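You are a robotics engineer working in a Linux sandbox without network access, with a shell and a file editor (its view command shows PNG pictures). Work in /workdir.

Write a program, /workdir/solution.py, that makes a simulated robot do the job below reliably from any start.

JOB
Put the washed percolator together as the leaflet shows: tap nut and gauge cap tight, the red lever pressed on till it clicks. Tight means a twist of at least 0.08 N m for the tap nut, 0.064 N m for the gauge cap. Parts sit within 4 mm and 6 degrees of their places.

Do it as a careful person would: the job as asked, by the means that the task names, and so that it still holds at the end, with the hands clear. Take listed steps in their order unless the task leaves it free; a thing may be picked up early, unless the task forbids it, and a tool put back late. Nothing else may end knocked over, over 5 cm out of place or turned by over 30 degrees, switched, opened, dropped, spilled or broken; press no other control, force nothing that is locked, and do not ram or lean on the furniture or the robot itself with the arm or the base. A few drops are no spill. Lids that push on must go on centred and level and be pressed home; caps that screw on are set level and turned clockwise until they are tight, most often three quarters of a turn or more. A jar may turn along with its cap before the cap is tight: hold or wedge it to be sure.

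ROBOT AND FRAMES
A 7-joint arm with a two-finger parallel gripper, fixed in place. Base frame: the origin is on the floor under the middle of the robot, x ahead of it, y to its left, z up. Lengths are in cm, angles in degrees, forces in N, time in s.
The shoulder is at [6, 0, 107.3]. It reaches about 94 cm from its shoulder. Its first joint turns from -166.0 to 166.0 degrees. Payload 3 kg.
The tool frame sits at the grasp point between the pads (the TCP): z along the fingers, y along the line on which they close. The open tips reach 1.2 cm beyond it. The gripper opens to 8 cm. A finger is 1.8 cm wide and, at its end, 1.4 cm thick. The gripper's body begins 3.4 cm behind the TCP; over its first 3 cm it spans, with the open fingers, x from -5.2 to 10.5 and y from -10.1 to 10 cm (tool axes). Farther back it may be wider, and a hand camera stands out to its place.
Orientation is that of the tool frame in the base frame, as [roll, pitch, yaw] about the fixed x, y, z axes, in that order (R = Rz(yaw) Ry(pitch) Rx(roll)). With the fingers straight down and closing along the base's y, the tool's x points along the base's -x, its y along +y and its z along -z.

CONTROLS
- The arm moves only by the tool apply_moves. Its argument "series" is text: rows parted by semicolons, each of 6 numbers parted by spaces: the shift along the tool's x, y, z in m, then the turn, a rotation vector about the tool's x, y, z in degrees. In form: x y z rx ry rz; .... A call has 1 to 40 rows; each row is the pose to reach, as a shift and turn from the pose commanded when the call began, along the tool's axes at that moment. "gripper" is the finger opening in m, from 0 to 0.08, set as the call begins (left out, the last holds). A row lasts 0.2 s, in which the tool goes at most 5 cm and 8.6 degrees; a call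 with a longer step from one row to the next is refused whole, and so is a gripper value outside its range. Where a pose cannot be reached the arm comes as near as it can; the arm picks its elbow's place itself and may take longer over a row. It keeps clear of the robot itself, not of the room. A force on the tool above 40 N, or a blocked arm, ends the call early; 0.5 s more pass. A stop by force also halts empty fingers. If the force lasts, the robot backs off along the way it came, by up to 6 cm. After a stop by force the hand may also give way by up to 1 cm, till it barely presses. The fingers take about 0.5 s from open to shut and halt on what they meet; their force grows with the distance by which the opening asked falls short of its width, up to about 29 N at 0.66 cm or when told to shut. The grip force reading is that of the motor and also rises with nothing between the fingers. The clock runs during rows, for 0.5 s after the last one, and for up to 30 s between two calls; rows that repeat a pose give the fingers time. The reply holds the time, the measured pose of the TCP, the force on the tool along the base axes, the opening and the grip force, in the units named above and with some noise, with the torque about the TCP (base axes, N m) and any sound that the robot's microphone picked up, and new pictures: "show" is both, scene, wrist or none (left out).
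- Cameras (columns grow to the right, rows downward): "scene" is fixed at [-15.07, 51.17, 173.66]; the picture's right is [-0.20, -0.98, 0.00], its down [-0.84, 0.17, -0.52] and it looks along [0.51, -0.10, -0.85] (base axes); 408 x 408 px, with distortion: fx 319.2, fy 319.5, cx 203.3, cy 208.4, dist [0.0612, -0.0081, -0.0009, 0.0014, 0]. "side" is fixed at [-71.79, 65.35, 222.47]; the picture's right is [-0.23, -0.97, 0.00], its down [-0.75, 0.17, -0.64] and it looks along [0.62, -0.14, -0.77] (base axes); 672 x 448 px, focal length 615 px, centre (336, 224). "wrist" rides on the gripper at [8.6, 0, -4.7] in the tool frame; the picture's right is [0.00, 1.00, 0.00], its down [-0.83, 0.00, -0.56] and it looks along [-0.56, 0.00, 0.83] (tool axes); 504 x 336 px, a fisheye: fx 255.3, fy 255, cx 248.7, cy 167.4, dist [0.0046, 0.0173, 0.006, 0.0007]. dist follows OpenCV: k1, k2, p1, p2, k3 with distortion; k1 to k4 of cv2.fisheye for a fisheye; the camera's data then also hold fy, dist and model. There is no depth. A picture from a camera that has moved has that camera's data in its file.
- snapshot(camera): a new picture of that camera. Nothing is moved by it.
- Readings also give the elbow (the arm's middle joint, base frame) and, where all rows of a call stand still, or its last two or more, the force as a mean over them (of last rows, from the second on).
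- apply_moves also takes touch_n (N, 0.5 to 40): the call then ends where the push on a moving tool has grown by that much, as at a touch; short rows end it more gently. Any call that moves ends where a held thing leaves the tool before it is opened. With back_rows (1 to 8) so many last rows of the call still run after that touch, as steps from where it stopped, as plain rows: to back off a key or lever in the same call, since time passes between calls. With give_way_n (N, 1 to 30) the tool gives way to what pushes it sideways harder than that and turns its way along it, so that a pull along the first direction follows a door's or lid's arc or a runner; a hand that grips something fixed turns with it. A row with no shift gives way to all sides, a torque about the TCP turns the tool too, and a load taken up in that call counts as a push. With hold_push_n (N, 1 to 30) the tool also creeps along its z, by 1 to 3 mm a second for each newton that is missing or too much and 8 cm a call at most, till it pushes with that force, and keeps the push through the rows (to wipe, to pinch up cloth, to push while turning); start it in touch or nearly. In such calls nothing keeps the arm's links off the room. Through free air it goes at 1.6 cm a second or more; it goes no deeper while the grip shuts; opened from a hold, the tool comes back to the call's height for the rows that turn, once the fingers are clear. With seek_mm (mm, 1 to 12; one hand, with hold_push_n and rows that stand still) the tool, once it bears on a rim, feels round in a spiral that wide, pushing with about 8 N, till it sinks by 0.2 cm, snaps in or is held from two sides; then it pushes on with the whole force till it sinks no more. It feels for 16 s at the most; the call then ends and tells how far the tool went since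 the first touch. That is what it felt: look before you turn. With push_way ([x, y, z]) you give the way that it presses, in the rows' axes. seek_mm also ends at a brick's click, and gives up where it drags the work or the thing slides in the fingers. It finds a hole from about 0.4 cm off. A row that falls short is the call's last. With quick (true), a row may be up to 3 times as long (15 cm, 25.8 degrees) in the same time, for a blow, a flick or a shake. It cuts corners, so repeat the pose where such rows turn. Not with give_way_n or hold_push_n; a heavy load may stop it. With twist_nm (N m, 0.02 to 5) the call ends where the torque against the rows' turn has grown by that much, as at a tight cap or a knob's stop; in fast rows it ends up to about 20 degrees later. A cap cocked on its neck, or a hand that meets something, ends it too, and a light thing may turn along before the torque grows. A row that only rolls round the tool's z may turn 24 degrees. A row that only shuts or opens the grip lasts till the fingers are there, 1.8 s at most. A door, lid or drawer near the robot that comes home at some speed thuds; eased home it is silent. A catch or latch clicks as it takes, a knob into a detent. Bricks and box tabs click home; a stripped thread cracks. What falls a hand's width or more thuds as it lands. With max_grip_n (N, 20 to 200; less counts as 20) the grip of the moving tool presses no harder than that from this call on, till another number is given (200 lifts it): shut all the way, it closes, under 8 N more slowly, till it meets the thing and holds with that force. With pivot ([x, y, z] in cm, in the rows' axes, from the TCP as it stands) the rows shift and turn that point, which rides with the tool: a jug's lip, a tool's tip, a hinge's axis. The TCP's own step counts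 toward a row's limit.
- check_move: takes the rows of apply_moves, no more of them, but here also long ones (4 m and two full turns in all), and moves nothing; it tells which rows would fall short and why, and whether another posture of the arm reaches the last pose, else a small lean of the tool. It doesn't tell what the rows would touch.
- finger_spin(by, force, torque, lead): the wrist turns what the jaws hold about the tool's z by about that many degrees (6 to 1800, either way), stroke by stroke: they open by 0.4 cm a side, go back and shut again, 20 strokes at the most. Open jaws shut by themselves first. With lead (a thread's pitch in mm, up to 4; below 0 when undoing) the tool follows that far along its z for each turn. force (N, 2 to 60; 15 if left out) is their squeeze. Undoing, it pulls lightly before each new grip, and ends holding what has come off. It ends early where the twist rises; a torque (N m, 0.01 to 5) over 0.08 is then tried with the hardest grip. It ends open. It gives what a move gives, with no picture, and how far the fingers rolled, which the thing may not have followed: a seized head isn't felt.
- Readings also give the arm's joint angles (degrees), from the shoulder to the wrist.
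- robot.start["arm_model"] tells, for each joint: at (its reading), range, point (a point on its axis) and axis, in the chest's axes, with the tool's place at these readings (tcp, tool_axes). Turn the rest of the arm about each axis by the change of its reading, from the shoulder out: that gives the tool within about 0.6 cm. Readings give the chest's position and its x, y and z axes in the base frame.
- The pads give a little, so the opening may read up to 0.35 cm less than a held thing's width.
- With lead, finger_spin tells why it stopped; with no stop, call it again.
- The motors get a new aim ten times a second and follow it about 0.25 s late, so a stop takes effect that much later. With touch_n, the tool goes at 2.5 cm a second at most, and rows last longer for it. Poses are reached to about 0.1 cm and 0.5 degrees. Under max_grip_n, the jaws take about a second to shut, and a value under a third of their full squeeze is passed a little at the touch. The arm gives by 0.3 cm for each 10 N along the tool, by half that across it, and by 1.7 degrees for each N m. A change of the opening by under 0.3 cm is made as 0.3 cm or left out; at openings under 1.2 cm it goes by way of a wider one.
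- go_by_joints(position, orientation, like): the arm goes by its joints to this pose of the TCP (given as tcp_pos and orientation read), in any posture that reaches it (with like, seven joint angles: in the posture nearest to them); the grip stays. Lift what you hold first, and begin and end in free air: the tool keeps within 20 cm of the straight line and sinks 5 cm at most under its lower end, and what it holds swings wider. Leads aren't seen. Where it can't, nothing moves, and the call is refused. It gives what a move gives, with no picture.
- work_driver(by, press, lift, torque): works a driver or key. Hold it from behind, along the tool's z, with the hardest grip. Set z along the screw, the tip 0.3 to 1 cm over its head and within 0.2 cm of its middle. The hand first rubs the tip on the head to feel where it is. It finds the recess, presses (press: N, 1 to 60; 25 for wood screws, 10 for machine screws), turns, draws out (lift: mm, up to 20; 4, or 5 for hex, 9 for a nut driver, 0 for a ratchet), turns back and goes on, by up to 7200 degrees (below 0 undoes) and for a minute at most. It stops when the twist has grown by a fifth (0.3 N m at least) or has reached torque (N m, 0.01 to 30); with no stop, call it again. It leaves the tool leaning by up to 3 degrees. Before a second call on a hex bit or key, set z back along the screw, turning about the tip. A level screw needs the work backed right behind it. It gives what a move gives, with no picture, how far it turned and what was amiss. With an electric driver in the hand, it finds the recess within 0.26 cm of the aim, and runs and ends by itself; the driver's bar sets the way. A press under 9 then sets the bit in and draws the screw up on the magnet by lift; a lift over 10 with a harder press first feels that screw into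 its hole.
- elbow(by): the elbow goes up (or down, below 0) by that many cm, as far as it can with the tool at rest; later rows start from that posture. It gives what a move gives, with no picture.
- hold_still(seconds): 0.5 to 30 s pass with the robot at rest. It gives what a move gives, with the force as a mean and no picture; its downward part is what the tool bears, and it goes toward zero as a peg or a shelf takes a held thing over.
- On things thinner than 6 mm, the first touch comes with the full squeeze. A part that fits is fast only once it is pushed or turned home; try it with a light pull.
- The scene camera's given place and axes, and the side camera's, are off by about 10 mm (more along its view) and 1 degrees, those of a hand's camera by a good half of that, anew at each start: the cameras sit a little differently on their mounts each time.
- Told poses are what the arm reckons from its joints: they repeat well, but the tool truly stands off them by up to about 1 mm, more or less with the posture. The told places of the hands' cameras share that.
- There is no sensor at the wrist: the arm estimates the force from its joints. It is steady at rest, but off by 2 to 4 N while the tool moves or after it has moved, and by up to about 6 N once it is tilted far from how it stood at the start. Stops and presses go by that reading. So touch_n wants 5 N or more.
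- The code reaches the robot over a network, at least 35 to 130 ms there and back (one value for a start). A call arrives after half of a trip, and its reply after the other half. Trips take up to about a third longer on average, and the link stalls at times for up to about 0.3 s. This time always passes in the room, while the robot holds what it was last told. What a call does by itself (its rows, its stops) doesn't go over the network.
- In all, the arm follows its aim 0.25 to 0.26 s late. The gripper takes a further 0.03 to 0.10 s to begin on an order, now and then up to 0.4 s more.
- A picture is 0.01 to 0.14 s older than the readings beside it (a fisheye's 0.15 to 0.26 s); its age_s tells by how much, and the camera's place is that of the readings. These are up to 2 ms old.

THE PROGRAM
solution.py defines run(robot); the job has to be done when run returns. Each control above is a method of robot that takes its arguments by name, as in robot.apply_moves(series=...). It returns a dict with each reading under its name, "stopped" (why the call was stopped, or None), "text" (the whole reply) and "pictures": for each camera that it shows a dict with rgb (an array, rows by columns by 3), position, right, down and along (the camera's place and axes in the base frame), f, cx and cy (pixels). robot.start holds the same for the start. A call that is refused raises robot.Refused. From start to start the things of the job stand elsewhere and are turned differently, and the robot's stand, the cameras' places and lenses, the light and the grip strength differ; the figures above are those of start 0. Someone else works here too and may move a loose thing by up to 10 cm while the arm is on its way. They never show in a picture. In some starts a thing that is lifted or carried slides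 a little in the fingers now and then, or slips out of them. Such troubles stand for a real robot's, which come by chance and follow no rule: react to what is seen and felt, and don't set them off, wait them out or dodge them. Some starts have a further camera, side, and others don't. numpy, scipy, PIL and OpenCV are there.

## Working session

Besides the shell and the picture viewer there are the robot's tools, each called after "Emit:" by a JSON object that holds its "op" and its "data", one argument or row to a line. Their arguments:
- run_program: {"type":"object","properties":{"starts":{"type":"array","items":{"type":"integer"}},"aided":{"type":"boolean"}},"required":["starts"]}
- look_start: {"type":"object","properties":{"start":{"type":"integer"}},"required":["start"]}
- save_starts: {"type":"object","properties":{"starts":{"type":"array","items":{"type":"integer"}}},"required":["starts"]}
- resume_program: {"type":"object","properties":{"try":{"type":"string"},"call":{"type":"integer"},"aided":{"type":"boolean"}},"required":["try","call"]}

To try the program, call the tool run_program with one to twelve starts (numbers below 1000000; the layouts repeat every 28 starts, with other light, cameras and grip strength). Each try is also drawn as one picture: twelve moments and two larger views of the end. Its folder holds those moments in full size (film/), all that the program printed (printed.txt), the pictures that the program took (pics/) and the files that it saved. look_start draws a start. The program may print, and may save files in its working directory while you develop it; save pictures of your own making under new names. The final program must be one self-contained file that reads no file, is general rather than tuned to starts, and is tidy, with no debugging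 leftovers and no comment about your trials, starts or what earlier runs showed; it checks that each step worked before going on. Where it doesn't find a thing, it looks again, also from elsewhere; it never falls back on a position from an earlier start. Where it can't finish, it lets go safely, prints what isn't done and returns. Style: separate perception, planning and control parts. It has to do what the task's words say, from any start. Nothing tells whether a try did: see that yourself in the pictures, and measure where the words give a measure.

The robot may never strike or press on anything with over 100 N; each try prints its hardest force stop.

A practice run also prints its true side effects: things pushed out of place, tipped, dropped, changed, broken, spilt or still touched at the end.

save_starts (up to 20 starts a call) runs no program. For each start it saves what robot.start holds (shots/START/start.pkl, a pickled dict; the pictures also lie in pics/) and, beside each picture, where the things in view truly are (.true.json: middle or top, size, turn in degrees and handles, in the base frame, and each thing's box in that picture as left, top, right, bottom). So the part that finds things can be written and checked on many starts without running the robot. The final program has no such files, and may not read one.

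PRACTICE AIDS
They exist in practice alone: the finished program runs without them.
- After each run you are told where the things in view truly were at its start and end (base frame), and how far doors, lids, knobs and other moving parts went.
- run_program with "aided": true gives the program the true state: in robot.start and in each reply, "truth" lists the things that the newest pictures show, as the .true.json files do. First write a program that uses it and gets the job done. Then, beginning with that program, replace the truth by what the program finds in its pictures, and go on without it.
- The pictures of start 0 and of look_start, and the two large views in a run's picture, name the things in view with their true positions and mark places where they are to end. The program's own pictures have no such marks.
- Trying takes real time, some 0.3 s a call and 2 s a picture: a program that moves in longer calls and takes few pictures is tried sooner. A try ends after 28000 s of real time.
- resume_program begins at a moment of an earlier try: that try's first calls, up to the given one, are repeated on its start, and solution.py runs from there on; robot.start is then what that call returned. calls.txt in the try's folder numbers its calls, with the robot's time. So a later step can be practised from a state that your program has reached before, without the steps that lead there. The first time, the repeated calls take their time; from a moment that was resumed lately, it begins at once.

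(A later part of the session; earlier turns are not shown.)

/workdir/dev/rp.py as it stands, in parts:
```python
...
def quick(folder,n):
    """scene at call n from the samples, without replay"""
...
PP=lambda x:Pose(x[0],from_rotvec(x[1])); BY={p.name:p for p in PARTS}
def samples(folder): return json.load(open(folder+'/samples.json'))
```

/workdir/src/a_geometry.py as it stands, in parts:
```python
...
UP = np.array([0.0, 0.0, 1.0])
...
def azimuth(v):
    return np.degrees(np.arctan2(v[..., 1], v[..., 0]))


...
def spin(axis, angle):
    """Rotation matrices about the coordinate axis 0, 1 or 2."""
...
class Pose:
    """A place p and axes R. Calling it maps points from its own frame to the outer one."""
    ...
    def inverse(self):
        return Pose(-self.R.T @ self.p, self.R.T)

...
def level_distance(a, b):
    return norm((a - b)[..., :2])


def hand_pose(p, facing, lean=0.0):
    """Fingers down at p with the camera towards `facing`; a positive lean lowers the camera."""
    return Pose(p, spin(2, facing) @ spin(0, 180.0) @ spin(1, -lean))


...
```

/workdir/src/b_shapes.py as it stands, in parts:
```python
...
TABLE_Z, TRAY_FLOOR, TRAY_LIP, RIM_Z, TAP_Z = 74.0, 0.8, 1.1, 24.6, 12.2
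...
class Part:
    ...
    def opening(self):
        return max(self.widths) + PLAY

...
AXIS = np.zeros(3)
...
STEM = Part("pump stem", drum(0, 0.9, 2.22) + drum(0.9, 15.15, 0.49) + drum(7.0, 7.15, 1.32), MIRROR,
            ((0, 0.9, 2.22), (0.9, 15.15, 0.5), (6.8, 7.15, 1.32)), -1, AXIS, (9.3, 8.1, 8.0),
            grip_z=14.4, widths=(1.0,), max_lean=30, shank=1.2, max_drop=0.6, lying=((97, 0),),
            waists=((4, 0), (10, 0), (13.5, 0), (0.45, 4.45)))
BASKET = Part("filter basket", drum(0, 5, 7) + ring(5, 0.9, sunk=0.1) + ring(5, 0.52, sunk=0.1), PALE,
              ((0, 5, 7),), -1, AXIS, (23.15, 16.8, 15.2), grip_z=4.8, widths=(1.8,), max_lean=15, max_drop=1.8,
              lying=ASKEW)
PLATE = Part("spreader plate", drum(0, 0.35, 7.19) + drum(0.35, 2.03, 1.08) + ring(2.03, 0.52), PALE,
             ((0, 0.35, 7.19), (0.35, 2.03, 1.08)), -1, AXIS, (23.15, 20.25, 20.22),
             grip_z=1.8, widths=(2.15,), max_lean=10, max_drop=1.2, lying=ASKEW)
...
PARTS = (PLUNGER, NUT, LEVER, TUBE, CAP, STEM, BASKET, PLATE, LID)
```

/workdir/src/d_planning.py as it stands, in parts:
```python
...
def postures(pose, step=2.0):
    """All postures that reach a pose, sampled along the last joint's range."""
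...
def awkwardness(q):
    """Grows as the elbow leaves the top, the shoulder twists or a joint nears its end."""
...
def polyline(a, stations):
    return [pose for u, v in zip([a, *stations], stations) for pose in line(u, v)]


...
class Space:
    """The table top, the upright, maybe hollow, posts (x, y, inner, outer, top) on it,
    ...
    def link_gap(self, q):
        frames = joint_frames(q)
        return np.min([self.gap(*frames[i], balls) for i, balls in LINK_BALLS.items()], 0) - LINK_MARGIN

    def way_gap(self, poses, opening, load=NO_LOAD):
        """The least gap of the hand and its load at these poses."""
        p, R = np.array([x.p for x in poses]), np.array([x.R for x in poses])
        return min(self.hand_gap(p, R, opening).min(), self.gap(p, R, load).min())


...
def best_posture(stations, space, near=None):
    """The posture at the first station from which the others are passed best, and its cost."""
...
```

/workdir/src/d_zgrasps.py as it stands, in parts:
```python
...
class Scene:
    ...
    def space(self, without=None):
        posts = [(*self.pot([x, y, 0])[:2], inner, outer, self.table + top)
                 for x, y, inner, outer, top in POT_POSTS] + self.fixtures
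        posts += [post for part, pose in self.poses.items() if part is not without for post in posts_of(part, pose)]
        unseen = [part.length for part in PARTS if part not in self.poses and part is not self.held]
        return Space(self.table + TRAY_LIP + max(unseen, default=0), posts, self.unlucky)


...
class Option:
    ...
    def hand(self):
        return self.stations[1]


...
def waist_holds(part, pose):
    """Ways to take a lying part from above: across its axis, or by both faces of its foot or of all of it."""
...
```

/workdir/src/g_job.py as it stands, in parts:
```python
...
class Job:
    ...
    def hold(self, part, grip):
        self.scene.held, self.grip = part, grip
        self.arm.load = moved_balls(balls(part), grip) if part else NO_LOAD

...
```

```bash
cd /workdir; cat src/c_vision.py; cat dev/build.sh dev/tail.py dev/resume.py
```

```text
# ======================================================================================
# Perception: pictures of the hand camera, and shapes found in them
# ======================================================================================

DIRECTIONS = 8
CLOSE_IN = (4, 2.5, 1.5, 1.5)


def hand_shape(opening):
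    gap, shape = opening / 2, box((-3.2, 3.2), (-10.2, 10.2), (-10, -3.4))
    for s in (1, -1):
        shape += box((-0.9, 0.9), (s * gap, s * (gap + 1.4)), (-1.0, 1.2))
        shape += box((-1.05, 1.05), (s * (gap + 0.3), s * (gap + 2.7)), (-3.6, -1.0))
    return shape


@dataclass
class Calibration:
    """From the camera's told pose to its true one, and gains that take out its colour cast."""
    correction: Pose = Pose()
    gains: tuple = (1.0, 1.0, 1.0)


class View:
    """A fisheye picture, the camera's pose, and how far it sees past what stands in its way."""

    def __init__(self, picture, hand, opening, calibration):
        axes = np.array([picture[key] for key in ("right", "down", "along")]).T
        self.told = Pose(picture["position"], Rotation.from_matrix(axes).as_matrix())
        self.hand, self.camera = hand, self.told @ calibration.correction
        self.focal = np.array([picture["f"], picture.get("fy", picture["f"])])
        self.centre = np.array([picture["cx"], picture["cy"]])
        self.bends = np.array([*picture["dist"][3::-1], 1.0])
        self.rgb = cv2.GaussianBlur((picture["rgb"] * np.array(calibration.gains)).astype(np.float32),
                                    (0, 0), 0.6)
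        self.depth = self.depth_to(hand_shape(opening).moved(hand))

    def depth_to(self, shape):
        height, width = self.rgb.shape[:2]
        pixels = np.stack(np.meshgrid(np.arange(1, width + 1, 3), np.arange(1, height + 1, 3)), -1)
        return ndimage.minimum_filter(shape.entry(self.camera.p, self.rays(pixels)), 3, mode="constant")

    def past(self, shape):
        """The same view with a further shape in its way."""
        view = copy(self)
        view.depth = np.minimum(self.depth, self.depth_to(shape))
        return view

    @cached_property
    def edge_maps(self):
        """For each direction, how clear an edge across it lies at or next to each pixel."""
        image = cv2.GaussianBlur(self.rgb, (0, 0), 0.6)
        light = cv2.GaussianBlur(image.mean(2), (0, 0), 2) + 30
        du, dv = (cv2.Sobel(image, -1, k, 1 - k, scale=1 / 8) for k in (1, 0))
        ways = heading(np.arange(DIRECTIONS) * 180 / DIRECTIONS).astype(np.float32)
        slopes = np.array([norm(du * c + dv * s) / light for c, s, _ in ways])
        across = np.maximum(slopes - np.roll(slopes, DIRECTIONS // 2, 0) - 0.015, 0)
        return np.array([cv2.GaussianBlur(x / (x + 0.05), (0, 0), 0.8) for x in across])

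    @cached_property
    def colours(self):
        red, green, blue = np.moveaxis(self.rgb, 2, 0)
        total = (red + green + blue + 15) / 100
        return np.stack([(red - blue) / total, (2 * green - red - blue) / total, self.rgb.max(2)], -1)

    def shows(self, tint, pixels):
        """How well the colour at these pixels fits a tint (0 to 1)."""
        colours, (low, high) = self.colours[self.cells(pixels)], np.transpose(tint)
        return np.clip(1 - (np.maximum(low - colours, colours - high) / [5, 4, 30]).max(-1), 0, 1)

    def lens(self, points):
        """Pixels of points that are given in the camera's frame."""
        off = np.hypot(points[..., 0], points[..., 1]) + 1e-9
        angle = np.minimum(np.arctan2(off, points[..., 2]), 1.5)
        scale = angle * np.polyval(self.bends, angle ** 2) / off
        return points[..., :2] * scale[..., None] * self.focal + self.centre

    def rays(self, pixels):
        m = (pixels - self.centre) / self.focal
        angle = bent = norm(m) + 1e-9
        for _ in range(8):
            angle = bent / np.polyval(self.bends, angle ** 2)
        local = np.concatenate([m * (np.sin(angle) / bent)[..., None], np.cos(angle)[..., None]], -1)
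        return local @ self.camera.R.T

    def cells(self, pixels):
        height, width = self.rgb.shape[:2]
        cells = np.clip(np.rint(pixels), 0, [width - 1, height - 1]).astype(int)
        return cells[..., 1], cells[..., 0]

    def sees(self, points, pose=None):
        """Pixels of points (base frame, or a pose's in the camera's), and if nothing hides them."""
        points = (pose or self.camera.inverse())(points)
        pixels = self.lens(points)
        row, column = self.cells(pixels)
        return pixels, norm(points) < self.depth[row // 3, column // 3]

    def outline(self, shape, pose):
        """A shape's edges at a pose in the camera's frame, and their outward pixel normals."""
        edges = shape.outline(pose.inverse().p)
        pixels = self.lens(pose(edges["point"]))
        along = unit(self.lens(pose(edges["point"] + 0.01 * edges["along"])) - pixels)
        out = self.lens(pose(edges["point"] + 0.01 * edges["faces"].sum(1))) - pixels
        normals = along[:, ::-1] * [1, -1]
        return edges, normals * np.where((normals * out).sum(1) < 0, -1, 1)[:, None]

    def match(self, shape, pose, reach):
        """Looks for a shape's edges up to `reach` pixels from where they should be.

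        Returns the edge points in sight, the pixels found, their normals and weights.
        """
        edges, normals = self.outline(shape, pose)
        pixels, seen = self.sees(edges["point"], pose)
        edges, normals, pixels = edges[seen], normals[seen], pixels[seen]
        if not len(edges):
            return edges, pixels, normals, np.zeros(0)
        steps = np.arange(-reach - 1.75, reach + 1.8, 0.25)
        probes = (pixels[:, None] + normals[:, None] * steps[:, None]).astype(np.float32)
        colour = cv2.remap(self.rgb, probes, None, cv2.INTER_CUBIC, borderMode=cv2.BORDER_REPLICATE)
        grey, steps = colour.mean(2), steps[7:-7]
        ridges = grey[:, 6:-6] - (grey[:, :-12] + grey[:, 12:]) / 2
        response = np.where(edges["ridge"][:, None], ridges, norm(colour[:, 8:-4] - colour[:, 4:-8]))
        response /= grey.mean(1)[:, None] + 30
        before, middle, after = response[:, :-2], response[:, 1:-1], response[:, 2:]
        peaks = np.where((middle >= before) & (middle > after), middle, 0)
        best = np.arange(len(edges)), (peaks * np.exp(-(steps / reach) ** 2 / 2)).argmax(1)
        bend = np.minimum(before - 2 * middle + after, -1e-9)[best]
        offset = steps[best[1]] + np.clip((before - after)[best] / bend, -1, 1) / 8
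        return edges, pixels + normals * offset[:, None], normals, np.clip((peaks[best] - 0.02) / 0.06, 0, 1)

    def inside(self, tint, edges, pixels, normals):
        """Weights that are low where the colour just inside a body's edge isn't its tint."""
        if tint is None:
            return 1.0
        return np.where(edges["body"], 0.2 + 0.8 * self.shows(tint, pixels - 2 * normals), 1)


def fit_edges(shape, views, relative, spread, reaches):
    """Finds the values x, each within about its spread of 0, at which a shape fits the views.

    relative(x, view) is the shape's pose in the camera's frame.
    """
    x, prior = np.zeros(len(spread)), np.diag((2.0 / np.array(spread)) ** 2)
    for reach in reaches:
        matches = [view.match(shape, relative(x, view), reach) for view in views]

        def misfit(x):
            return np.concatenate([((view.lens(relative(x, view)(edges["point"])) - pixels) * normals).sum(1)
                                   for view, (edges, pixels, normals, _) in zip(views, matches)])

        error, weight = misfit(x), np.concatenate([match[3] for match in matches])
        J = np.stack([misfit(x + d) - error for d in np.eye(len(x)) / 100], 1) * 100
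        step = np.zeros(len(x))
        for _ in range(5):
            trusted = J.T * weight / (1 + ((error + J @ step) * 3 / reach) ** 2)
            step = -np.linalg.solve(trusted @ J + prior, trusted @ error + prior @ x)
        x = x + step
    return x


def refine(shape, pose, views, spread, frame, reaches=CLOSE_IN):
    """The pose, shifted and turned in a frame by about the spread at most, that fits best."""
    x = fit_edges(shape, views, lambda x, view: view.camera.inverse() @ pose.nudged(x, frame),
                  spread, reaches)
    return pose.nudged(x, frame)


def agreement(shape, pose, views, tint=None, least=0.5):
    """The share of a shape's outline, of which `least` should be in sight, that the views show."""
    found = expected = 0
    for view in views:
        relative = view.camera.inverse() @ pose
        edges, pixels, normals, weight = view.match(shape, relative, 1.5)
        off = norm(view.lens(relative(edges["point"])) - pixels)
        found += (weight * view.inside(tint, edges, pixels, normals) / (1 + (off / 0.9) ** 4)).sum()
        expected += max(len(edges), least * len(shape.outline(relative.inverse().p)), 10)
    return found / expected


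def scan(shape, R, spots, views, tint=None):
    """How well a shape with axes R matches the views at each of the spots (0 to 1)."""
    score, count, full = np.zeros((3, len(spots)))
    tiles = np.unique((spots - spots.min(0))[:, :2] // 6 @ [1, 1000], return_inverse=True)[1]
    for view in views:
        for tile in range(tiles.max() + 1):
            here = tiles == tile
            edges, normals = view.outline(shape, view.camera.inverse() @ Pose(spots[here].mean(0), R))
            edges, normals = (x[::len(edges) // 60 + 1] for x in (edges, normals))
            pixels, seen = view.sees(spots[here, None] + edges["point"] @ R.T)
            ways = np.rint(azimuth(normals) * DIRECTIONS / 180).astype(int) % DIRECTIONS
            match = view.edge_maps[(ways, *view.cells(pixels))] * view.inside(tint, edges, pixels, normals)
            score[here] += (match * seen).sum(1)
            count[here] += seen.sum(1)
            full[here] += len(edges)
    return score / np.maximum(count, 0.7 * full + 1)


def tinted(spots, views, tint):
    """Whether each spot shows the tint in all views that see it, and in one at least."""
    seen, fits = [], []
    for view in views:
        pixels, visible = view.sees(spots)
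        seen.append(visible)
        fits.append(~visible | (view.shows(tint, pixels) > 0.5))
    return np.any(seen, 0) & np.all(fits, 0)


def find_pot(view, fittings):
    """The pot's rough pose, from its rim, tap and gauge in one view from high up; or None."""
    ahead = view.camera.p + 30 * view.camera.axis
    spots = grid(at_height(ahead, TABLE_Z), 38, 0.4, np.arange(-1.6, 1.7, 0.8))
    scores = scan(POT_RIM, np.eye(3), spots, [view])
    foot, turns = spots[scores.argmax()], spin(2, np.arange(0, 360, 2))
    fits = [scan(fittings, R, grid(foot, 0.5, 0.5), [view], DARK).max() for R in turns]
    return Pose(foot, turns[np.argmax(fits)]) if scores.max() > 0.48 else None


def calibrate(views, shape, pot):
    """The camera's calibration, the pot's pose and their quality, from views all round the pot."""
    def correction(x):
        return Pose(x[6:9], from_rotvec(x[9:]))

    x = fit_edges(shape, views, lambda x, view: (view.told @ correction(x)).inverse() @ pot.nudged(x[:6], pot),
                  (2, 2, 3, 0.01, 0.01, 3) + (0.7,) * 6, (22, 17, 13, 10, 7, 5, 3, 2, 1.5, 1.5))
    pot, views = pot.nudged(x[:6], pot), [copy(view) for view in views]
    for view in views:
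        view.camera = view.told @ correction(x)
    steel = np.median(views[0].rgb[views[0].cells(views[0].sees(grid(pot(RIM_Z * UP), 8, 1))[0])], 0)
    return Calibration(correction(x), tuple(steel.mean() / steel)), pot, agreement(shape, pot, views)


def follow_pot(pot, views):
    """The pot's pose after a small push; None where the views don't bear it out."""
    pot = refine(POT, pot, views, (0.2, 0.2, 0.01, 0.01, 0.01, 0.7), pot, (6, *CLOSE_IN))
    return pot if agreement(POT, pot, views, least=0.1) > 0.5 else None


LIKELY, SURE, CLEAR = 0.45, 0.55, 0.72    # qualities of a sighting


@dataclass
class Sighting:
    pose: Pose
    quality: float


def best_first(sightings):
    return sorted(sightings, key=lambda sighting: -sighting.quality)


def sight(part, pose, views, least=0.5):
    """Fits a part that rests about at this pose."""
    tilt = 1.5 if pose.tilt < 5 else 8
    spread = (0.4, 0.4, 0.4, tilt, tilt, 0.01 if part.round else 20)
    pose = refine(part.shape, pose, views, spread, Pose(pose(part.middle), pose.R))
    return Sighting(pose, agreement(part.shape, pose, views, part.tint, least))


def peaks(part, R, feet, views, count):
    """The best few guesses, well apart, of where among the feet a part with axes R is."""
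    scores = scan(part.shape, R, feet, views, part.tint) if len(feet) else np.zeros(0)
    for _ in range(count if len(feet) else 0):
        best = scores.argmax()
        yield Sighting(Pose(feet[best], R), scores[best])
        scores[norm(feet - feet[best]) < 0.8] = 0


def closer(part, guesses, views, least=0.5):
    """Fits the best of the guesses, and the best fit again from round about if it is tilted."""
    found = best_first(sight(part, guess.pose, views, least) for guess in best_first(guesses)[:10])
    if found and found[0].pose.tilt > 4:
        best = found[0].pose
        for turn in (8 if best.tilt > 45 else 3) * np.concatenate([np.eye(3), -np.eye(3)]):
            found.append(sight(part, best.nudged([0, 0, 0, *turn], Pose(best(part.middle), best.R)), views, least))
    return best_first(found)


def tilted(rests, step):
    """Axes for each (tilt, roll), turned all round the upright."""
    return [spin(2, yaw) @ spin(1, tilt) @ spin(2, roll) for tilt, roll in rests for yaw in np.arange(0, 360, step)]


def search(part, views, spots):
    """The best sightings of a part that stands or lies on one of the spots, best first."""
    standing = [spin(2, yaw) for yaw in ((0,) if part.round else range(0, 180, 30))]
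    found = []
    for turns in (standing, tilted(part.lying, min(20, 90 / part.length))) if views else ():
        core = part.resting(turns[0]) + turns[0] @ part.middle
        likely = spots if part.wide else spots[tinted(spots + core, views, part.tint)]
        guesses = [guess for R in turns
                   for guess in peaks(part, R, likely + part.resting(R), views, 4 if len(turns) == 1 else 1)]
        found = best_first(found + closer(part, guesses, views))
        if part.wide and found[0].quality > CLEAR:
            break
    return found


def search_seat(part, views, home, rise):
    """The best sighting of a part that is on its seat, held up above it, or askew on it."""
    feet = grid(home.p, 0.3 * part.radius + 0.1, 0.15, np.arange(-0.3, rise, 0.25))
    found = closer(part, [Sighting(home, 1), *peaks(part, home.R, feet, views, 4)], views, 0.1)[0]
    if found.quality < 0.6:
        reach, step = (1, 0.2) if part.site.any() else (max(6, 9.8 - part.radius), 0.4)
        feet = grid(home.p, reach, step, np.arange(0, rise + 1.5, step))
        guesses = [guess for R in [home.R, *tilted(ASKEW, 30)] for guess in peaks(part, R, feet, views, 1)]
        if part is STEM:
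            feet = grid(home.p, 1.2, 0.3, (1.1, 1.4, 1.7))
            guesses += [guess for R in tilted(ON_THE_WALL, 5) for guess in peaks(part, R, feet, views, 1)]
        askew = closer(part, guesses, views, 0.3)[0]
        if askew.quality > max(found.quality + 0.1, SURE):
            return askew
    return found


def hollowness(part, pose, z, view):
    """How much darker the middle of a part's end face at height z is than its border."""
    middle, border = (np.median(view.rgb[view.cells(view.sees(pose(z * UP + r * spokes(1)))[0])])
                      for r in (0.3 * part.radius, 0.87 * part.radius))
    return (border - middle) / (border + 10)


def tray_spots(views, centre, room):
    """Spots, well apart, on the floor of the blue tray that have this much free room around."""
    step = 0.5
    ticks = np.arange(-28, 28, step)
    spots = centre + np.stack(np.meshgrid(ticks, ticks, [0.0]), -1)[:, :, 0]
    free = ndimage.binary_closing(tinted(spots, views, TRAY_BLUE))
    clear, found = ndimage.distance_transform_edt(free) * step, []
    while clear.max() > room and len(found) < 8:
        found.append(spots[np.unravel_index(clear.argmax(), clear.shape)])
        clear[norm(spots - found[-1]) < 3] = 0
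    return found


def centred(grip):
    """A part's pose in the hand's frame once the pads have pushed it to the middle and squared it."""
    axis, across = unit(grip.axis * [1, 0, 1]), np.array([0.0, 1.0, 0.0])
    R = np.column_stack([np.cross(across, axis), across, axis])
    R = R @ spin(2, 90 * np.round(azimuth((R.T @ grip.R)[:, 0]) / 90))
    held = -grip.p @ grip.axis
    return Pose(grip(held * UP) * [1, 0, 1] - held * axis, R)


def sight_held(part, view, grip):
    """Where a part now sits between the fingers, in the hand's frame, and how sure that is.

    One view tells little about depth, so a turn is only believed where no plain slide fits.
    """
    hand = view.hand
    level = Pose(hand.p, spin(2, facing_of(hand)))

    def best(turns, slides, spread):
        guesses = []
        for turn in turns:
            pose = hand @ Pose(R=spin(1, turn)) @ grip
            feet = pose.p + slides @ level.R.T
            scores = scan(part.shape, pose.R, feet, [view], part.tint)
            guesses.append(Sighting(Pose(feet[scores.argmax()], pose.R), scores.max()))
        poses = [refine(part.shape, guess.pose, [view], spread, level) for guess in best_first(guesses)[:4]]
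        return best_first(Sighting(hand.inverse() @ pose, agreement(part.shape, pose, [view], part.tint, 0.25))
                          for pose in poses)[0]

    snug, sinks = (0.03, 0.05, 0.15, 0.4, 0.6, 0.01), np.arange(-2, 0.5, 0.1)
    kept, sunk = best([0], AXIS[None], snug), best([0], sinks[:, None] * UP, snug)
    found = sunk if sunk.quality > kept.quality + 0.08 else kept
    if found.quality < 0.6:
        slides = np.array([(x, 0, z) for x in np.arange(-1, 1.01, 0.1) for z in sinks])
        swung = best(np.arange(-30, 31, 3 if part.length < 10 else 1), slides, (0.2, 0.05, 0.2, 0.4, 3, 0.01))
        if swung.quality > found.quality + 0.2 and norm(swung.pose.axis - grip.axis) * part.length > 0.5:
            return swung
    return found


def seat_shift(shape, view):
    """How far, on the level, the fitting that a part goes on stands off where it is thought to be."""
    seen = refine(shape, Pose(), [view], (0.15, 0.15, 0.02, 1e-3, 1e-3, 1e-3), Pose())
    if agreement(shape, seen, [view], least=0.25) < 0.3:
        raise Trouble("the percolator is no longer where it was")
    return seen.p


def squared(part, pose):
    """The pose set exactly upright, if a short part's tilt is too small to be told."""
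    if part.length > 10 or pose.tilt > 3:
        return pose
    return Pose(pose(part.grip_z * UP) - part.grip_z * UP, spin(2, azimuth(pose.R[:, 0])))


#!/bin/bash
cd /workdir; LC_ALL=C; cat $(ls src/*.py | sort) > solution.py
[ "$1" = final ] || cat dev/tail.py >> solution.py
python3 -m py_compile solution.py && wc -l solution.py


# ---------------------------------------------------------------- dev tracing
import json, pickle, re, time as _time, traceback
_LOG=[]; _T=open('trace.txt','w'); _depth=[0]; _S={}
def _w(*a): _T.write(' '*_depth[0]+' '.join(str(x) for x in a)+'\n'); _T.flush()
def _f(v,n=2): return '['+' '.join(f'{x:.{n}f}' for x in v)+']'
def _pp(P,rel=True):
    pot=_S['job'].scene.pot if rel else None
    Q=pot.inverse()@P if pot is not None else P
    return _f(Q.p)+' t%.1f y%.0f'%(Q.tilt,azimuth(Q.R[:,0]) if Q.tilt<45 else azimuth(Q.axis))
def _gp(G): return _f(G.p)+' lean %.1f side %.1f'%(np.degrees(np.arctan2(G.axis[0],-G.axis[2])),np.degrees(np.arcsin(G.axis[1])))
class _Proxy:
    def __init__(s,r): s.r=r; s.Refused=r.Refused; s.start=r.start; s.n=0; s.truth={}; _LOG.append(('start',{},r.start))
    def __getattr__(s,name):
        def call(**k):
            s.n+=1
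            try: rep=getattr(s.r,name)(**k)
            except s.Refused as e: _LOG.append((name,k,e.args)); _w('#%d'%s.n,name,'REFUSED',e); raise
            _LOG.append((name,k,rep))
            for t in (rep.get('truth') or []) if name=='snapshot' else []:
                o=s.truth.get(t['name']); s.truth[t['name']]=t
                if o and norm(np.array(o['centre'])-t['centre'])>0.9 and t['name']!=_S.get('last'): _w('MOVED',t['name'],o['centre'],t['centre'],'#%d'%s.n)
            if name!='snapshot':
                o={a:b for a,b in k.items() if a not in('series','position','orientation','like')}
                snd=[l for l in rep['text'].split('\n') if re.search('sound|heard|click|thud|crack|microph',l)]
                if name=='finger_spin' and rep['stopped']: snd=[l for l in rep['text'].split('\n') if 'roll' in l][:1]+snd
                if o or rep['stopped'] or snd or name!='apply_moves':
                    pot=_S['job'].scene.pot; p=np.array(rep['tcp_pos']); p=pot.inverse()(p) if pot is not None else p
                    _w('#%d %.0fs'%(s.n,rep['time']),name[:6],*[f'{a}={b:.3g}' for a,b in o.items() if np.isscalar(b)],_f(p),'F',_f(rep['contact_force'],0),'w%.2f'%rep['grip_width'],('TOUCH' if 'changed by as much' in (rep['stopped'] or '') else (rep['stopped'] or '')[:70]),*snd)
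            return rep
        return call
def _wrap(owner,name,show=None,head=None):
    f=owner[name] if isinstance(owner,dict) else getattr(owner,name)
    def g(*a,**k):
        if head and name not in('attempt','secure'): _w('>',name,head(*a),'#%d'%_S['robot'].n)
        if head: _depth[0]+=1
        try: r=f(*a,**k)
        except Trouble as e: _w('!!',name,e); raise
        finally:
            if head: _depth[0]-=1
        if show: _w('=',name,show(r,*a))
        return r
    if isinstance(owner,dict): owner[name]=g
    else: setattr(owner,name,g)
_G=globals()
def _th(part,P):
    t=_S['robot'].truth.get(part.name)
    return '' if not t else ' dz%.2f t%d/%.0f'%(part.lowest(P)-t['foot_top_z'][0],t['tilt'],P.tilt)
def _tr(part):
    t=_S['robot'].truth.get(part.name)
    return '' if not t else ' truth %s z%.1f t%d'%(_f(_S['job'].scene.pot.inverse()(np.array(t['centre']))[:2],1),t['foot_top_z'][0]-74,t['tilt'])
_wrap(_G,'calibrate',lambda r,*a:'%d views q%.2f %s'%(len(a[0]),r[2],_pp(r[1],False)))
_wrap(_G,'search',lambda r,p,v,*a:'%s %dv '%(p.name,len(v))+('q%.2f %s'%(r[0].quality,_pp(r[0].pose)) if r else 'none')+_tr(p))
_wrap(_G,'search_seat',lambda r,p,v,*a:'%s %dv q%.2f %s'%(p.name,len(v),r.quality,_pp(r.pose))+_tr(p))
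_wrap(_G,'sight_held',lambda r,p,v,g:'q%.2f %s was %s'%(r.quality,_gp(r.pose),_gp(g))+_th(p,v.hand@r.pose))
_wrap(_G,'follow_pot',lambda r,*a:_pp(r) if r else 'none')
_wrap(_G,'seat_shift',lambda r,*a:_f(r))
_wrap(_G,'hollowness',lambda r,*a:'%.2f'%r)
_wrap(_G,'tray_spots',lambda r,*a:len(r))
_wrap(_G,'plan_transfer',lambda r,*a:'none' if not r else ' '.join('%.1f %s'%(o.penalty,_pp(o.hand)) for o in r))
_wrap(Eye,'confirm',lambda r,s,p,P:_f(r.p-P.p))
for _n in ('fit','attempt','retake','secure','pick','rearrange','insert','screw','press','recover','aim'):
    if hasattr(Job,_n): _wrap(Job,_n,head=lambda s,p=None,*a:getattr(p,'name',''))
def _keep(r,*a):
    json.dump({'cal':[r[0].correction.p.tolist(),r[0].correction.R.tolist()],'gains':[float(g) for g in r[0].gains],'pot':[r[1].p.tolist(),r[1].R.tolist()]},open('state.json','w')); return ''
_wrap(_G,'calibrate',_keep)
_SM=[]
_view=Eye.view
def _v(s):
    v=_view(s); v.n=_S['robot'].n; return v
Eye.view=_v
def _P(P): return [P.p.round(3).tolist(),to_rotvec(P.R).round(3).tolist()]
def _sample(name,get):
    f=_G[name]
    def g(part,views,*a):
        r=f(part,views,*a); s=get(r); t=_S['robot'].truth.get(part.name) or {}
        if s: _SM.append(dict(kind=name,part=part.name,ns=[v.n for v in (views if isinstance(views,list) else [views])],pose=_P(s.pose),q=round(float(s.quality),3),was=_P(a[0]) if isinstance(a[0],Pose) else None,pot=_P(_S['job'].scene.pot),fitted={p.name:_P(_S['job'].scene.poses[p]) for p in _S['job'].scene.fitted} if name!='search' else {},truth=[t.get(k) for k in('centre','foot_top_z','tilt')]))
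        return r
    _G[name]=g
_sample('search',lambda r:r and r[0]); _sample('search_seat',lambda r:r); _sample('sight_held',lambda r:r)
_hold=Job.hold
def _h(s,p,g):
    if p: _S['last']=p.name
    _hold(s,p,g)
Job.hold=_h
_init=Job.__init__
def _i(s,r): _S['job']=s; _init(s,r)
Job.__init__=_i
_run=run
def run(robot):
    _S['robot']=_Proxy(robot); t0=_time.process_time()
    try: _run(_S['robot'])
    except Exception: _w(traceback.format_exc()); print('CRASH',traceback.format_exc()[-300:])
    finally:
        if getattr(robot,'replay',None) is not True: json.dump(_SM,open('samples.json','w'),separators=(',',':'))
        _w('cpu %.0f'%(_time.process_time()-t0))
        if getattr(robot,'replay',None) is not True: json.dump([(n,{},{k:v for k,v in r.items() if k not in('truth','text','elbow','chest axes','chest position','arm_model','pictures')}|{'text':'heard: snap'*('snap' in r.get('text',''))} if isinstance(r,dict) else r) for n,_,r in _LOG],open('log.json','w'),separators=(',',':'),default=lambda o:None if getattr(o,'ndim',0)==3 else o.tolist() if hasattr(o,'tolist') else str(o))

# ---------------------------------------------------------------- dev: go on from a resumed state
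def _prepare(s,n,last):
    sc=s.scene; s.arm.jaws(3); allp=PARTS; sc.pot=Pose()
    for p in allp[:n]: sc.poses[p]=Pose(sc.seat(p,p.heights[2]),sc.pot.R); sc.fitted.append(p)
    s.eye.survey()
    _G['PARTS']=tuple(allp[n+1:])
    if TUBE not in sc.poses and TUBE not in PARTS: sc.poses[TUBE]=Pose([0,0,0])
    try: s.eye.take_stock()
    finally: _G['PARTS']=allp
    if TUBE is allp[n]: del sc.poses[TUBE]
    sc.last_seen[allp[n]]=sc.pot(np.array(last,float))
def _asm(s):
    _prepare(s,N_FITTED,LAST)
    for p in PARTS[N_FITTED:N_END]: s.fit(p)
Job.assemble=_asm
```

```bash
cd /workdir; cat > dev/t15.py <<'E'
exec(open('/workdir/dev/rp.py').read())
for f,n in (('038_start80',259),('038_start60',338),('032_start1',278)):
    f='runs/'+f; job=quick(f,n); sc=job.scene
    S=[s for s in samples(f) if s['kind']=='search' and s['part']=='pump stem' and s['truth'][2]>80 and level_distance(PP(s['pose'])(STEM.middle),np.array(s['truth'][0]))<1.2]
    pose=PP(max(S,key=lambda s:s['q'])['pose']); sc.poses[STEM]=pose; job.hold(None,None); space=sc.space(without=STEM); near=job.arm.q
    rel=sc.pot.inverse()@pose
    print(f,'missing',[p.name for p in PARTS if p not in sc.poses],'floor',round(space.floor-sc.table,2),'foot',rel.p.round(1),'tip',rel(15*UP).round(1),'base',pose.p.round(1),pose(15*UP).round(1), 'pot',sc.pot.p.round(1),round(sc.front))
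    print({p.name:sc.pot.inverse()(P.p).round(1).tolist() for p,P in sc.poses.items() if p in (BASKET,PLATE)})
    space.floor=sc.table+TRAY_LIP
    t0=time.time(); out=[]
    for opts in waist_holds(STEM,pose):
        o=opts[0]
        way=[o.stations[0],*polyline(o.stations[0],o.stations[1:])]
        gap=space.way_gap(way,o.opening(STEM.opening))
        q,c=best_posture(o.stations,space,near)
        q0,c0=best_posture(o.stations,Space(sc.table),near)
        out.append((round(gap,1),round(c,1),round(c0,1),round(pose.inverse()(o.hand.p)[2],1),o.span,round(180-o.hand.tilt)))
    for x in sorted(out,reverse=True)[:12]: print('  ',tuple(map(float,x)))
E
timeout 550 python3 dev/t15.py
```

```text
runs/038_start80 missing [] floor 1.1 foot [-6.  14.9  2.3] tip [-13.    1.8   0.2] base [58.7 41.1 76.3] [54.4 55.3 74.1] pot [43.9 47.5 74. ] -135
{'spreader plate': [10.8, 41.0, 0.8], 'filter basket': [-2.4, 27.7, 0.8]}
   (0.9, inf, inf, 0.4, 0.9, 31.0)
   (-0.7, inf, inf, 0.4, 0.9, 49.0)
   (-0.8, inf, 0.0, 0.4, 0.9, 17.0)
   (-1.3, inf, inf, 0.4, 0.9, 36.0)
   (-1.8, inf, 1.5, 10.0, 0.0, 0.0)
   (-1.8, inf, 0.0, 10.0, 0.0, 0.0)
   (-2.0, inf, inf, 13.4, 0.0, 48.0)
   (-2.0, inf, inf, 13.4, 0.0, 35.0)
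   (-2.0, inf, inf, 13.4, 0.0, 30.0)
   (-2.0, inf, inf, 9.9, 0.0, 48.0)
   (-2.0, inf, 8.1, 9.9, 0.0, 30.0)
   (-2.0, inf, 5.7, 4.0, 0.0, 30.0)
runs/038_start60 missing [] floor 1.1 foot [-7.5 10.8  2.4] tip [-19.9   2.5   0.8] base [60.4 41.7 76.3] [63.3 56.3 74.8] pot [47.5 44.  74. ] -135
{'spreader plate': [9.3, 39.6, 0.8], 'filter basket': [-3.8, 26.3, 0.9]}
   (2.3, inf, inf, 13.4, 0.0, 20.0)
   (1.8, inf, inf, 13.4, 0.0, 15.0)
   (1.1, inf, inf, 13.4, 0.0, 35.0)
   (0.9, inf, 5.3, 13.4, 0.0, 0.0)
   (0.9, inf, 0.1, 13.4, 0.0, 0.0)
   (0.6, inf, inf, 10.0, 0.0, 35.0)
   (0.2, inf, inf, 0.4, 0.9, 31.0)
   (-0.3, inf, inf, 13.4, 0.0, 48.0)
   (-0.3, inf, inf, 13.4, 0.0, 30.0)
   (-0.3, inf, inf, 10.0, 0.0, 48.0)
   (-0.3, inf, inf, 10.0, 0.0, 30.0)
   (-0.6, inf, inf, 10.0, 0.0, 20.0)
runs/032_start1 missing [] floor 1.1 foot [-19.6  19.2   2.4] tip [-34.5  18.2   0.7] base [78.5 40.7 76.4] [88.3 51.8 74.7] pot [51.1 40.4 74. ] -135
{'spreader plate': [13.8, 35.1, 0.8], 'filter basket': [-1.2, 23.8, 0.7]}
   (4.7, inf, inf, 0.4, 0.9, 16.0)
   (4.5, inf, inf, 0.4, 0.9, 7.0)
   (4.5, inf, inf, 0.4, 0.9, 7.0)
   (4.4, inf, inf, 0.5, 4.45, 0.0)
   (4.4, inf, inf, 0.4, 0.9, 21.0)
   (4.0, inf, inf, 4.0, 0.0, 0.0)
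   (4.0, inf, inf, 4.0, 0.0, 0.0)
   (3.9, inf, inf, 0.4, 0.9, 16.0)
   (3.7, inf, inf, 0.4, 0.9, 21.0)
   (3.6, inf, inf, 13.4, 0.0, 0.0)
   (3.6, inf, inf, 13.4, 0.0, 0.0)
   (3.6, inf, inf, 10.0, 0.0, 0.0)
```

```bash
cd /workdir; cat > dev/t16.py <<'E'
exec(open('/workdir/dev/rp.py').read())
rng=np.random.default_rng(0)
for f,n in (('038_start80',259),('038_start60',338),('032_start1',278)):
    f='runs/'+f; job=quick(f,n); sc=job.scene
    S=[s for s in samples(f) if s['kind']=='search' and s['part']=='pump stem' and s['truth'][2]>80 and level_distance(PP(s['pose'])(STEM.middle),np.array(s['truth'][0]))<1.2]
    pose=PP(max(S,key=lambda s:s['q'])['pose']); sc.poses[STEM]=pose; job.hold(None,None); space=sc.space(without=STEM); near=job.arm.q
    space.floor=sc.table+0.3
    way=azimuth(pose.axis); out=[]
    for kind in ('rod','disc','faces'):
      for z in ((2.5,4,5.5,9,11,13,14.5) if kind=='rod' else (0.45,)):
        for lean in range(-60,61,10):
          for turn in (0,180):
            for roll in range(-40,41,10):
              for yaw in (-15,0,15):
                c=pose(z*UP)
                R=hand_pose(AXIS,way+turn+yaw+(90 if kind=='faces' else 0),lean).R@spin(0,roll)
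                op={'rod':2.2,'disc':5.6,'faces':2.2}[kind]
                p=c.copy()
                if kind=='faces': p=p-2.0*R[:,2]
                # finger tips above the table
                tips=np.array([[x,y,1.2] for x in(-.9,.9) for y in(-op/2-1.4,op/2+1.4)])@R.T
                lift=max(0,sc.table+0.15-(p[2]+tips[:,2].min())); p[2]+=lift
                if lift>(1.0 if kind=='rod' else 1.2): continue
                H=Pose(p,R); g=space.way_gap([H],op)
                if g<-0.3: continue
                q=postures(H)
                if not len(q): continue
                lg=space.link_gap(q); aw=awkwardness(q); i=np.argmax(np.minimum(lg,1)-0.02*aw)
                out.append((round(min(g,lg[i]),1),kind,z,lean,turn,roll,yaw,'hand %.1f link %.1f awk %.1f lift %.1f q4 %.0f'%(g,lg[i],aw[i],lift,q[i,3])))
    print(f,len(out))
    for kind in ('rod','disc','faces'):
        for x in sorted([o for o in out if o[1]==kind],reverse=True)[:5]: print('  ',*x)
E
timeout 550 python3 dev/t16.py
```

```text
runs/038_start80 13
   0.4 faces 0.45 30 180 -10 -15 hand 0.8 link 0.4 awk 9.3 lift 0.0 q4 39
   -0.1 faces 0.45 30 180 0 0 hand -0.1 link 0.5 awk 6.2 lift 0.0 q4 48
   -0.1 faces 0.45 30 180 0 -15 hand -0.1 link 0.9 awk 0.9 lift 0.0 q4 58
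   -1.0 faces 0.45 20 180 0 -15 hand -0.2 link -1.0 awk 4.8 lift 0.0 q4 73
   -1.1 faces 0.45 30 180 0 15 hand 0.0 link -1.1 awk 13.1 lift 0.0 q4 40
runs/038_start60 32
   -4.5 rod 13 -10 0 0 -15 hand 1.1 link -4.5 awk 2.2 lift 0.5 q4 66
   -4.5 rod 11 0 0 -10 -15 hand 0.6 link -4.5 awk 0.4 lift 0.6 q4 63
   -4.6 rod 13 0 180 10 0 hand -0.3 link -4.6 awk 0.1 lift 0.8 q4 59
   -4.6 rod 13 0 0 -10 0 hand 0.0 link -4.6 awk 3.2 lift 0.8 q4 59
   -5.0 rod 14.5 -10 0 0 -15 hand 2.5 link -5.0 awk 2.2 lift 0.7 q4 59
   -0.4 faces 0.45 30 180 0 15 hand -0.2 link -0.4 awk 2.1 lift 0.0 q4 41
   -0.5 faces 0.45 30 180 0 0 hand -0.2 link -0.5 awk 0.2 lift 0.0 q4 57
   -3.0 faces 0.45 20 180 0 15 hand 0.1 link -3.0 awk 1.5 lift 0.0 q4 67
   -3.1 faces 0.45 20 180 -10 15 hand -0.2 link -3.1 awk 5.2 lift 0.0 q4 53
   -5.7 faces 0.45 -10 0 30 15 hand -0.2 link -5.7 awk 3.7 lift 0.0 q4 43
runs/032_start1 340
   -0.8 rod 2.5 -50 0 10 15 hand 0.4 link -0.8 awk 1.4 lift 0.0 q4 48
   -1.1 rod 2.5 -50 0 20 0 hand -0.1 link -1.1 awk 1.8 lift 0.0 q4 51
   -1.7 rod 4 -50 0 20 0 hand -0.1 link -1.7 awk 2.1 lift 0.2 q4 39
   -1.8 rod 2.5 -40 0 10 15 hand 1.6 link -1.8 awk 2.9 lift 0.0 q4 41
   -2.4 rod 4 -50 0 10 15 hand 0.2 link -2.4 awk 2.7 lift 0.0 q4 29
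   0.9 disc 0.45 -40 0 20 15 hand 0.9 link 0.9 awk 2.7 lift 0.4 q4 38
   0.2 disc 0.45 -50 0 20 15 hand 0.2 link 0.9 awk 0.6 lift 0.2 q4 45
   -0.0 disc 0.45 -40 0 30 0 hand -0.0 link 1.5 awk 2.8 lift 0.8 q4 44
   -0.6 disc 0.45 -20 0 30 -15 hand 0.7 link -0.6 awk 5.8 lift 1.1 q4 37
   -0.8 disc 0.45 -50 0 10 15 hand 0.6 link -0.8 awk 0.6 lift 0.0 q4 58
   -0.1 faces 0.45 30 180 20 -15 hand -0.1 link 0.2 awk 0.0 lift 0.0 q4 50
   -0.1 faces 0.45 -30 0 -20 -15 hand -0.1 link 0.2 awk 0.0 lift 0.0 q4 50
   -0.2 faces 0.45 20 180 20 0 hand -0.2 link 0.1 awk 0.9 lift 0.0 q4 39
   -0.2 faces 0.45 -20 0 -20 0 hand -0.2 link 0.1 awk 0.9 lift 0.0 q4 39
   -0.8 faces 0.45 10 180 20 15 hand 0.1 link -0.8 awk 2.0 lift 0.0 q4 36
```

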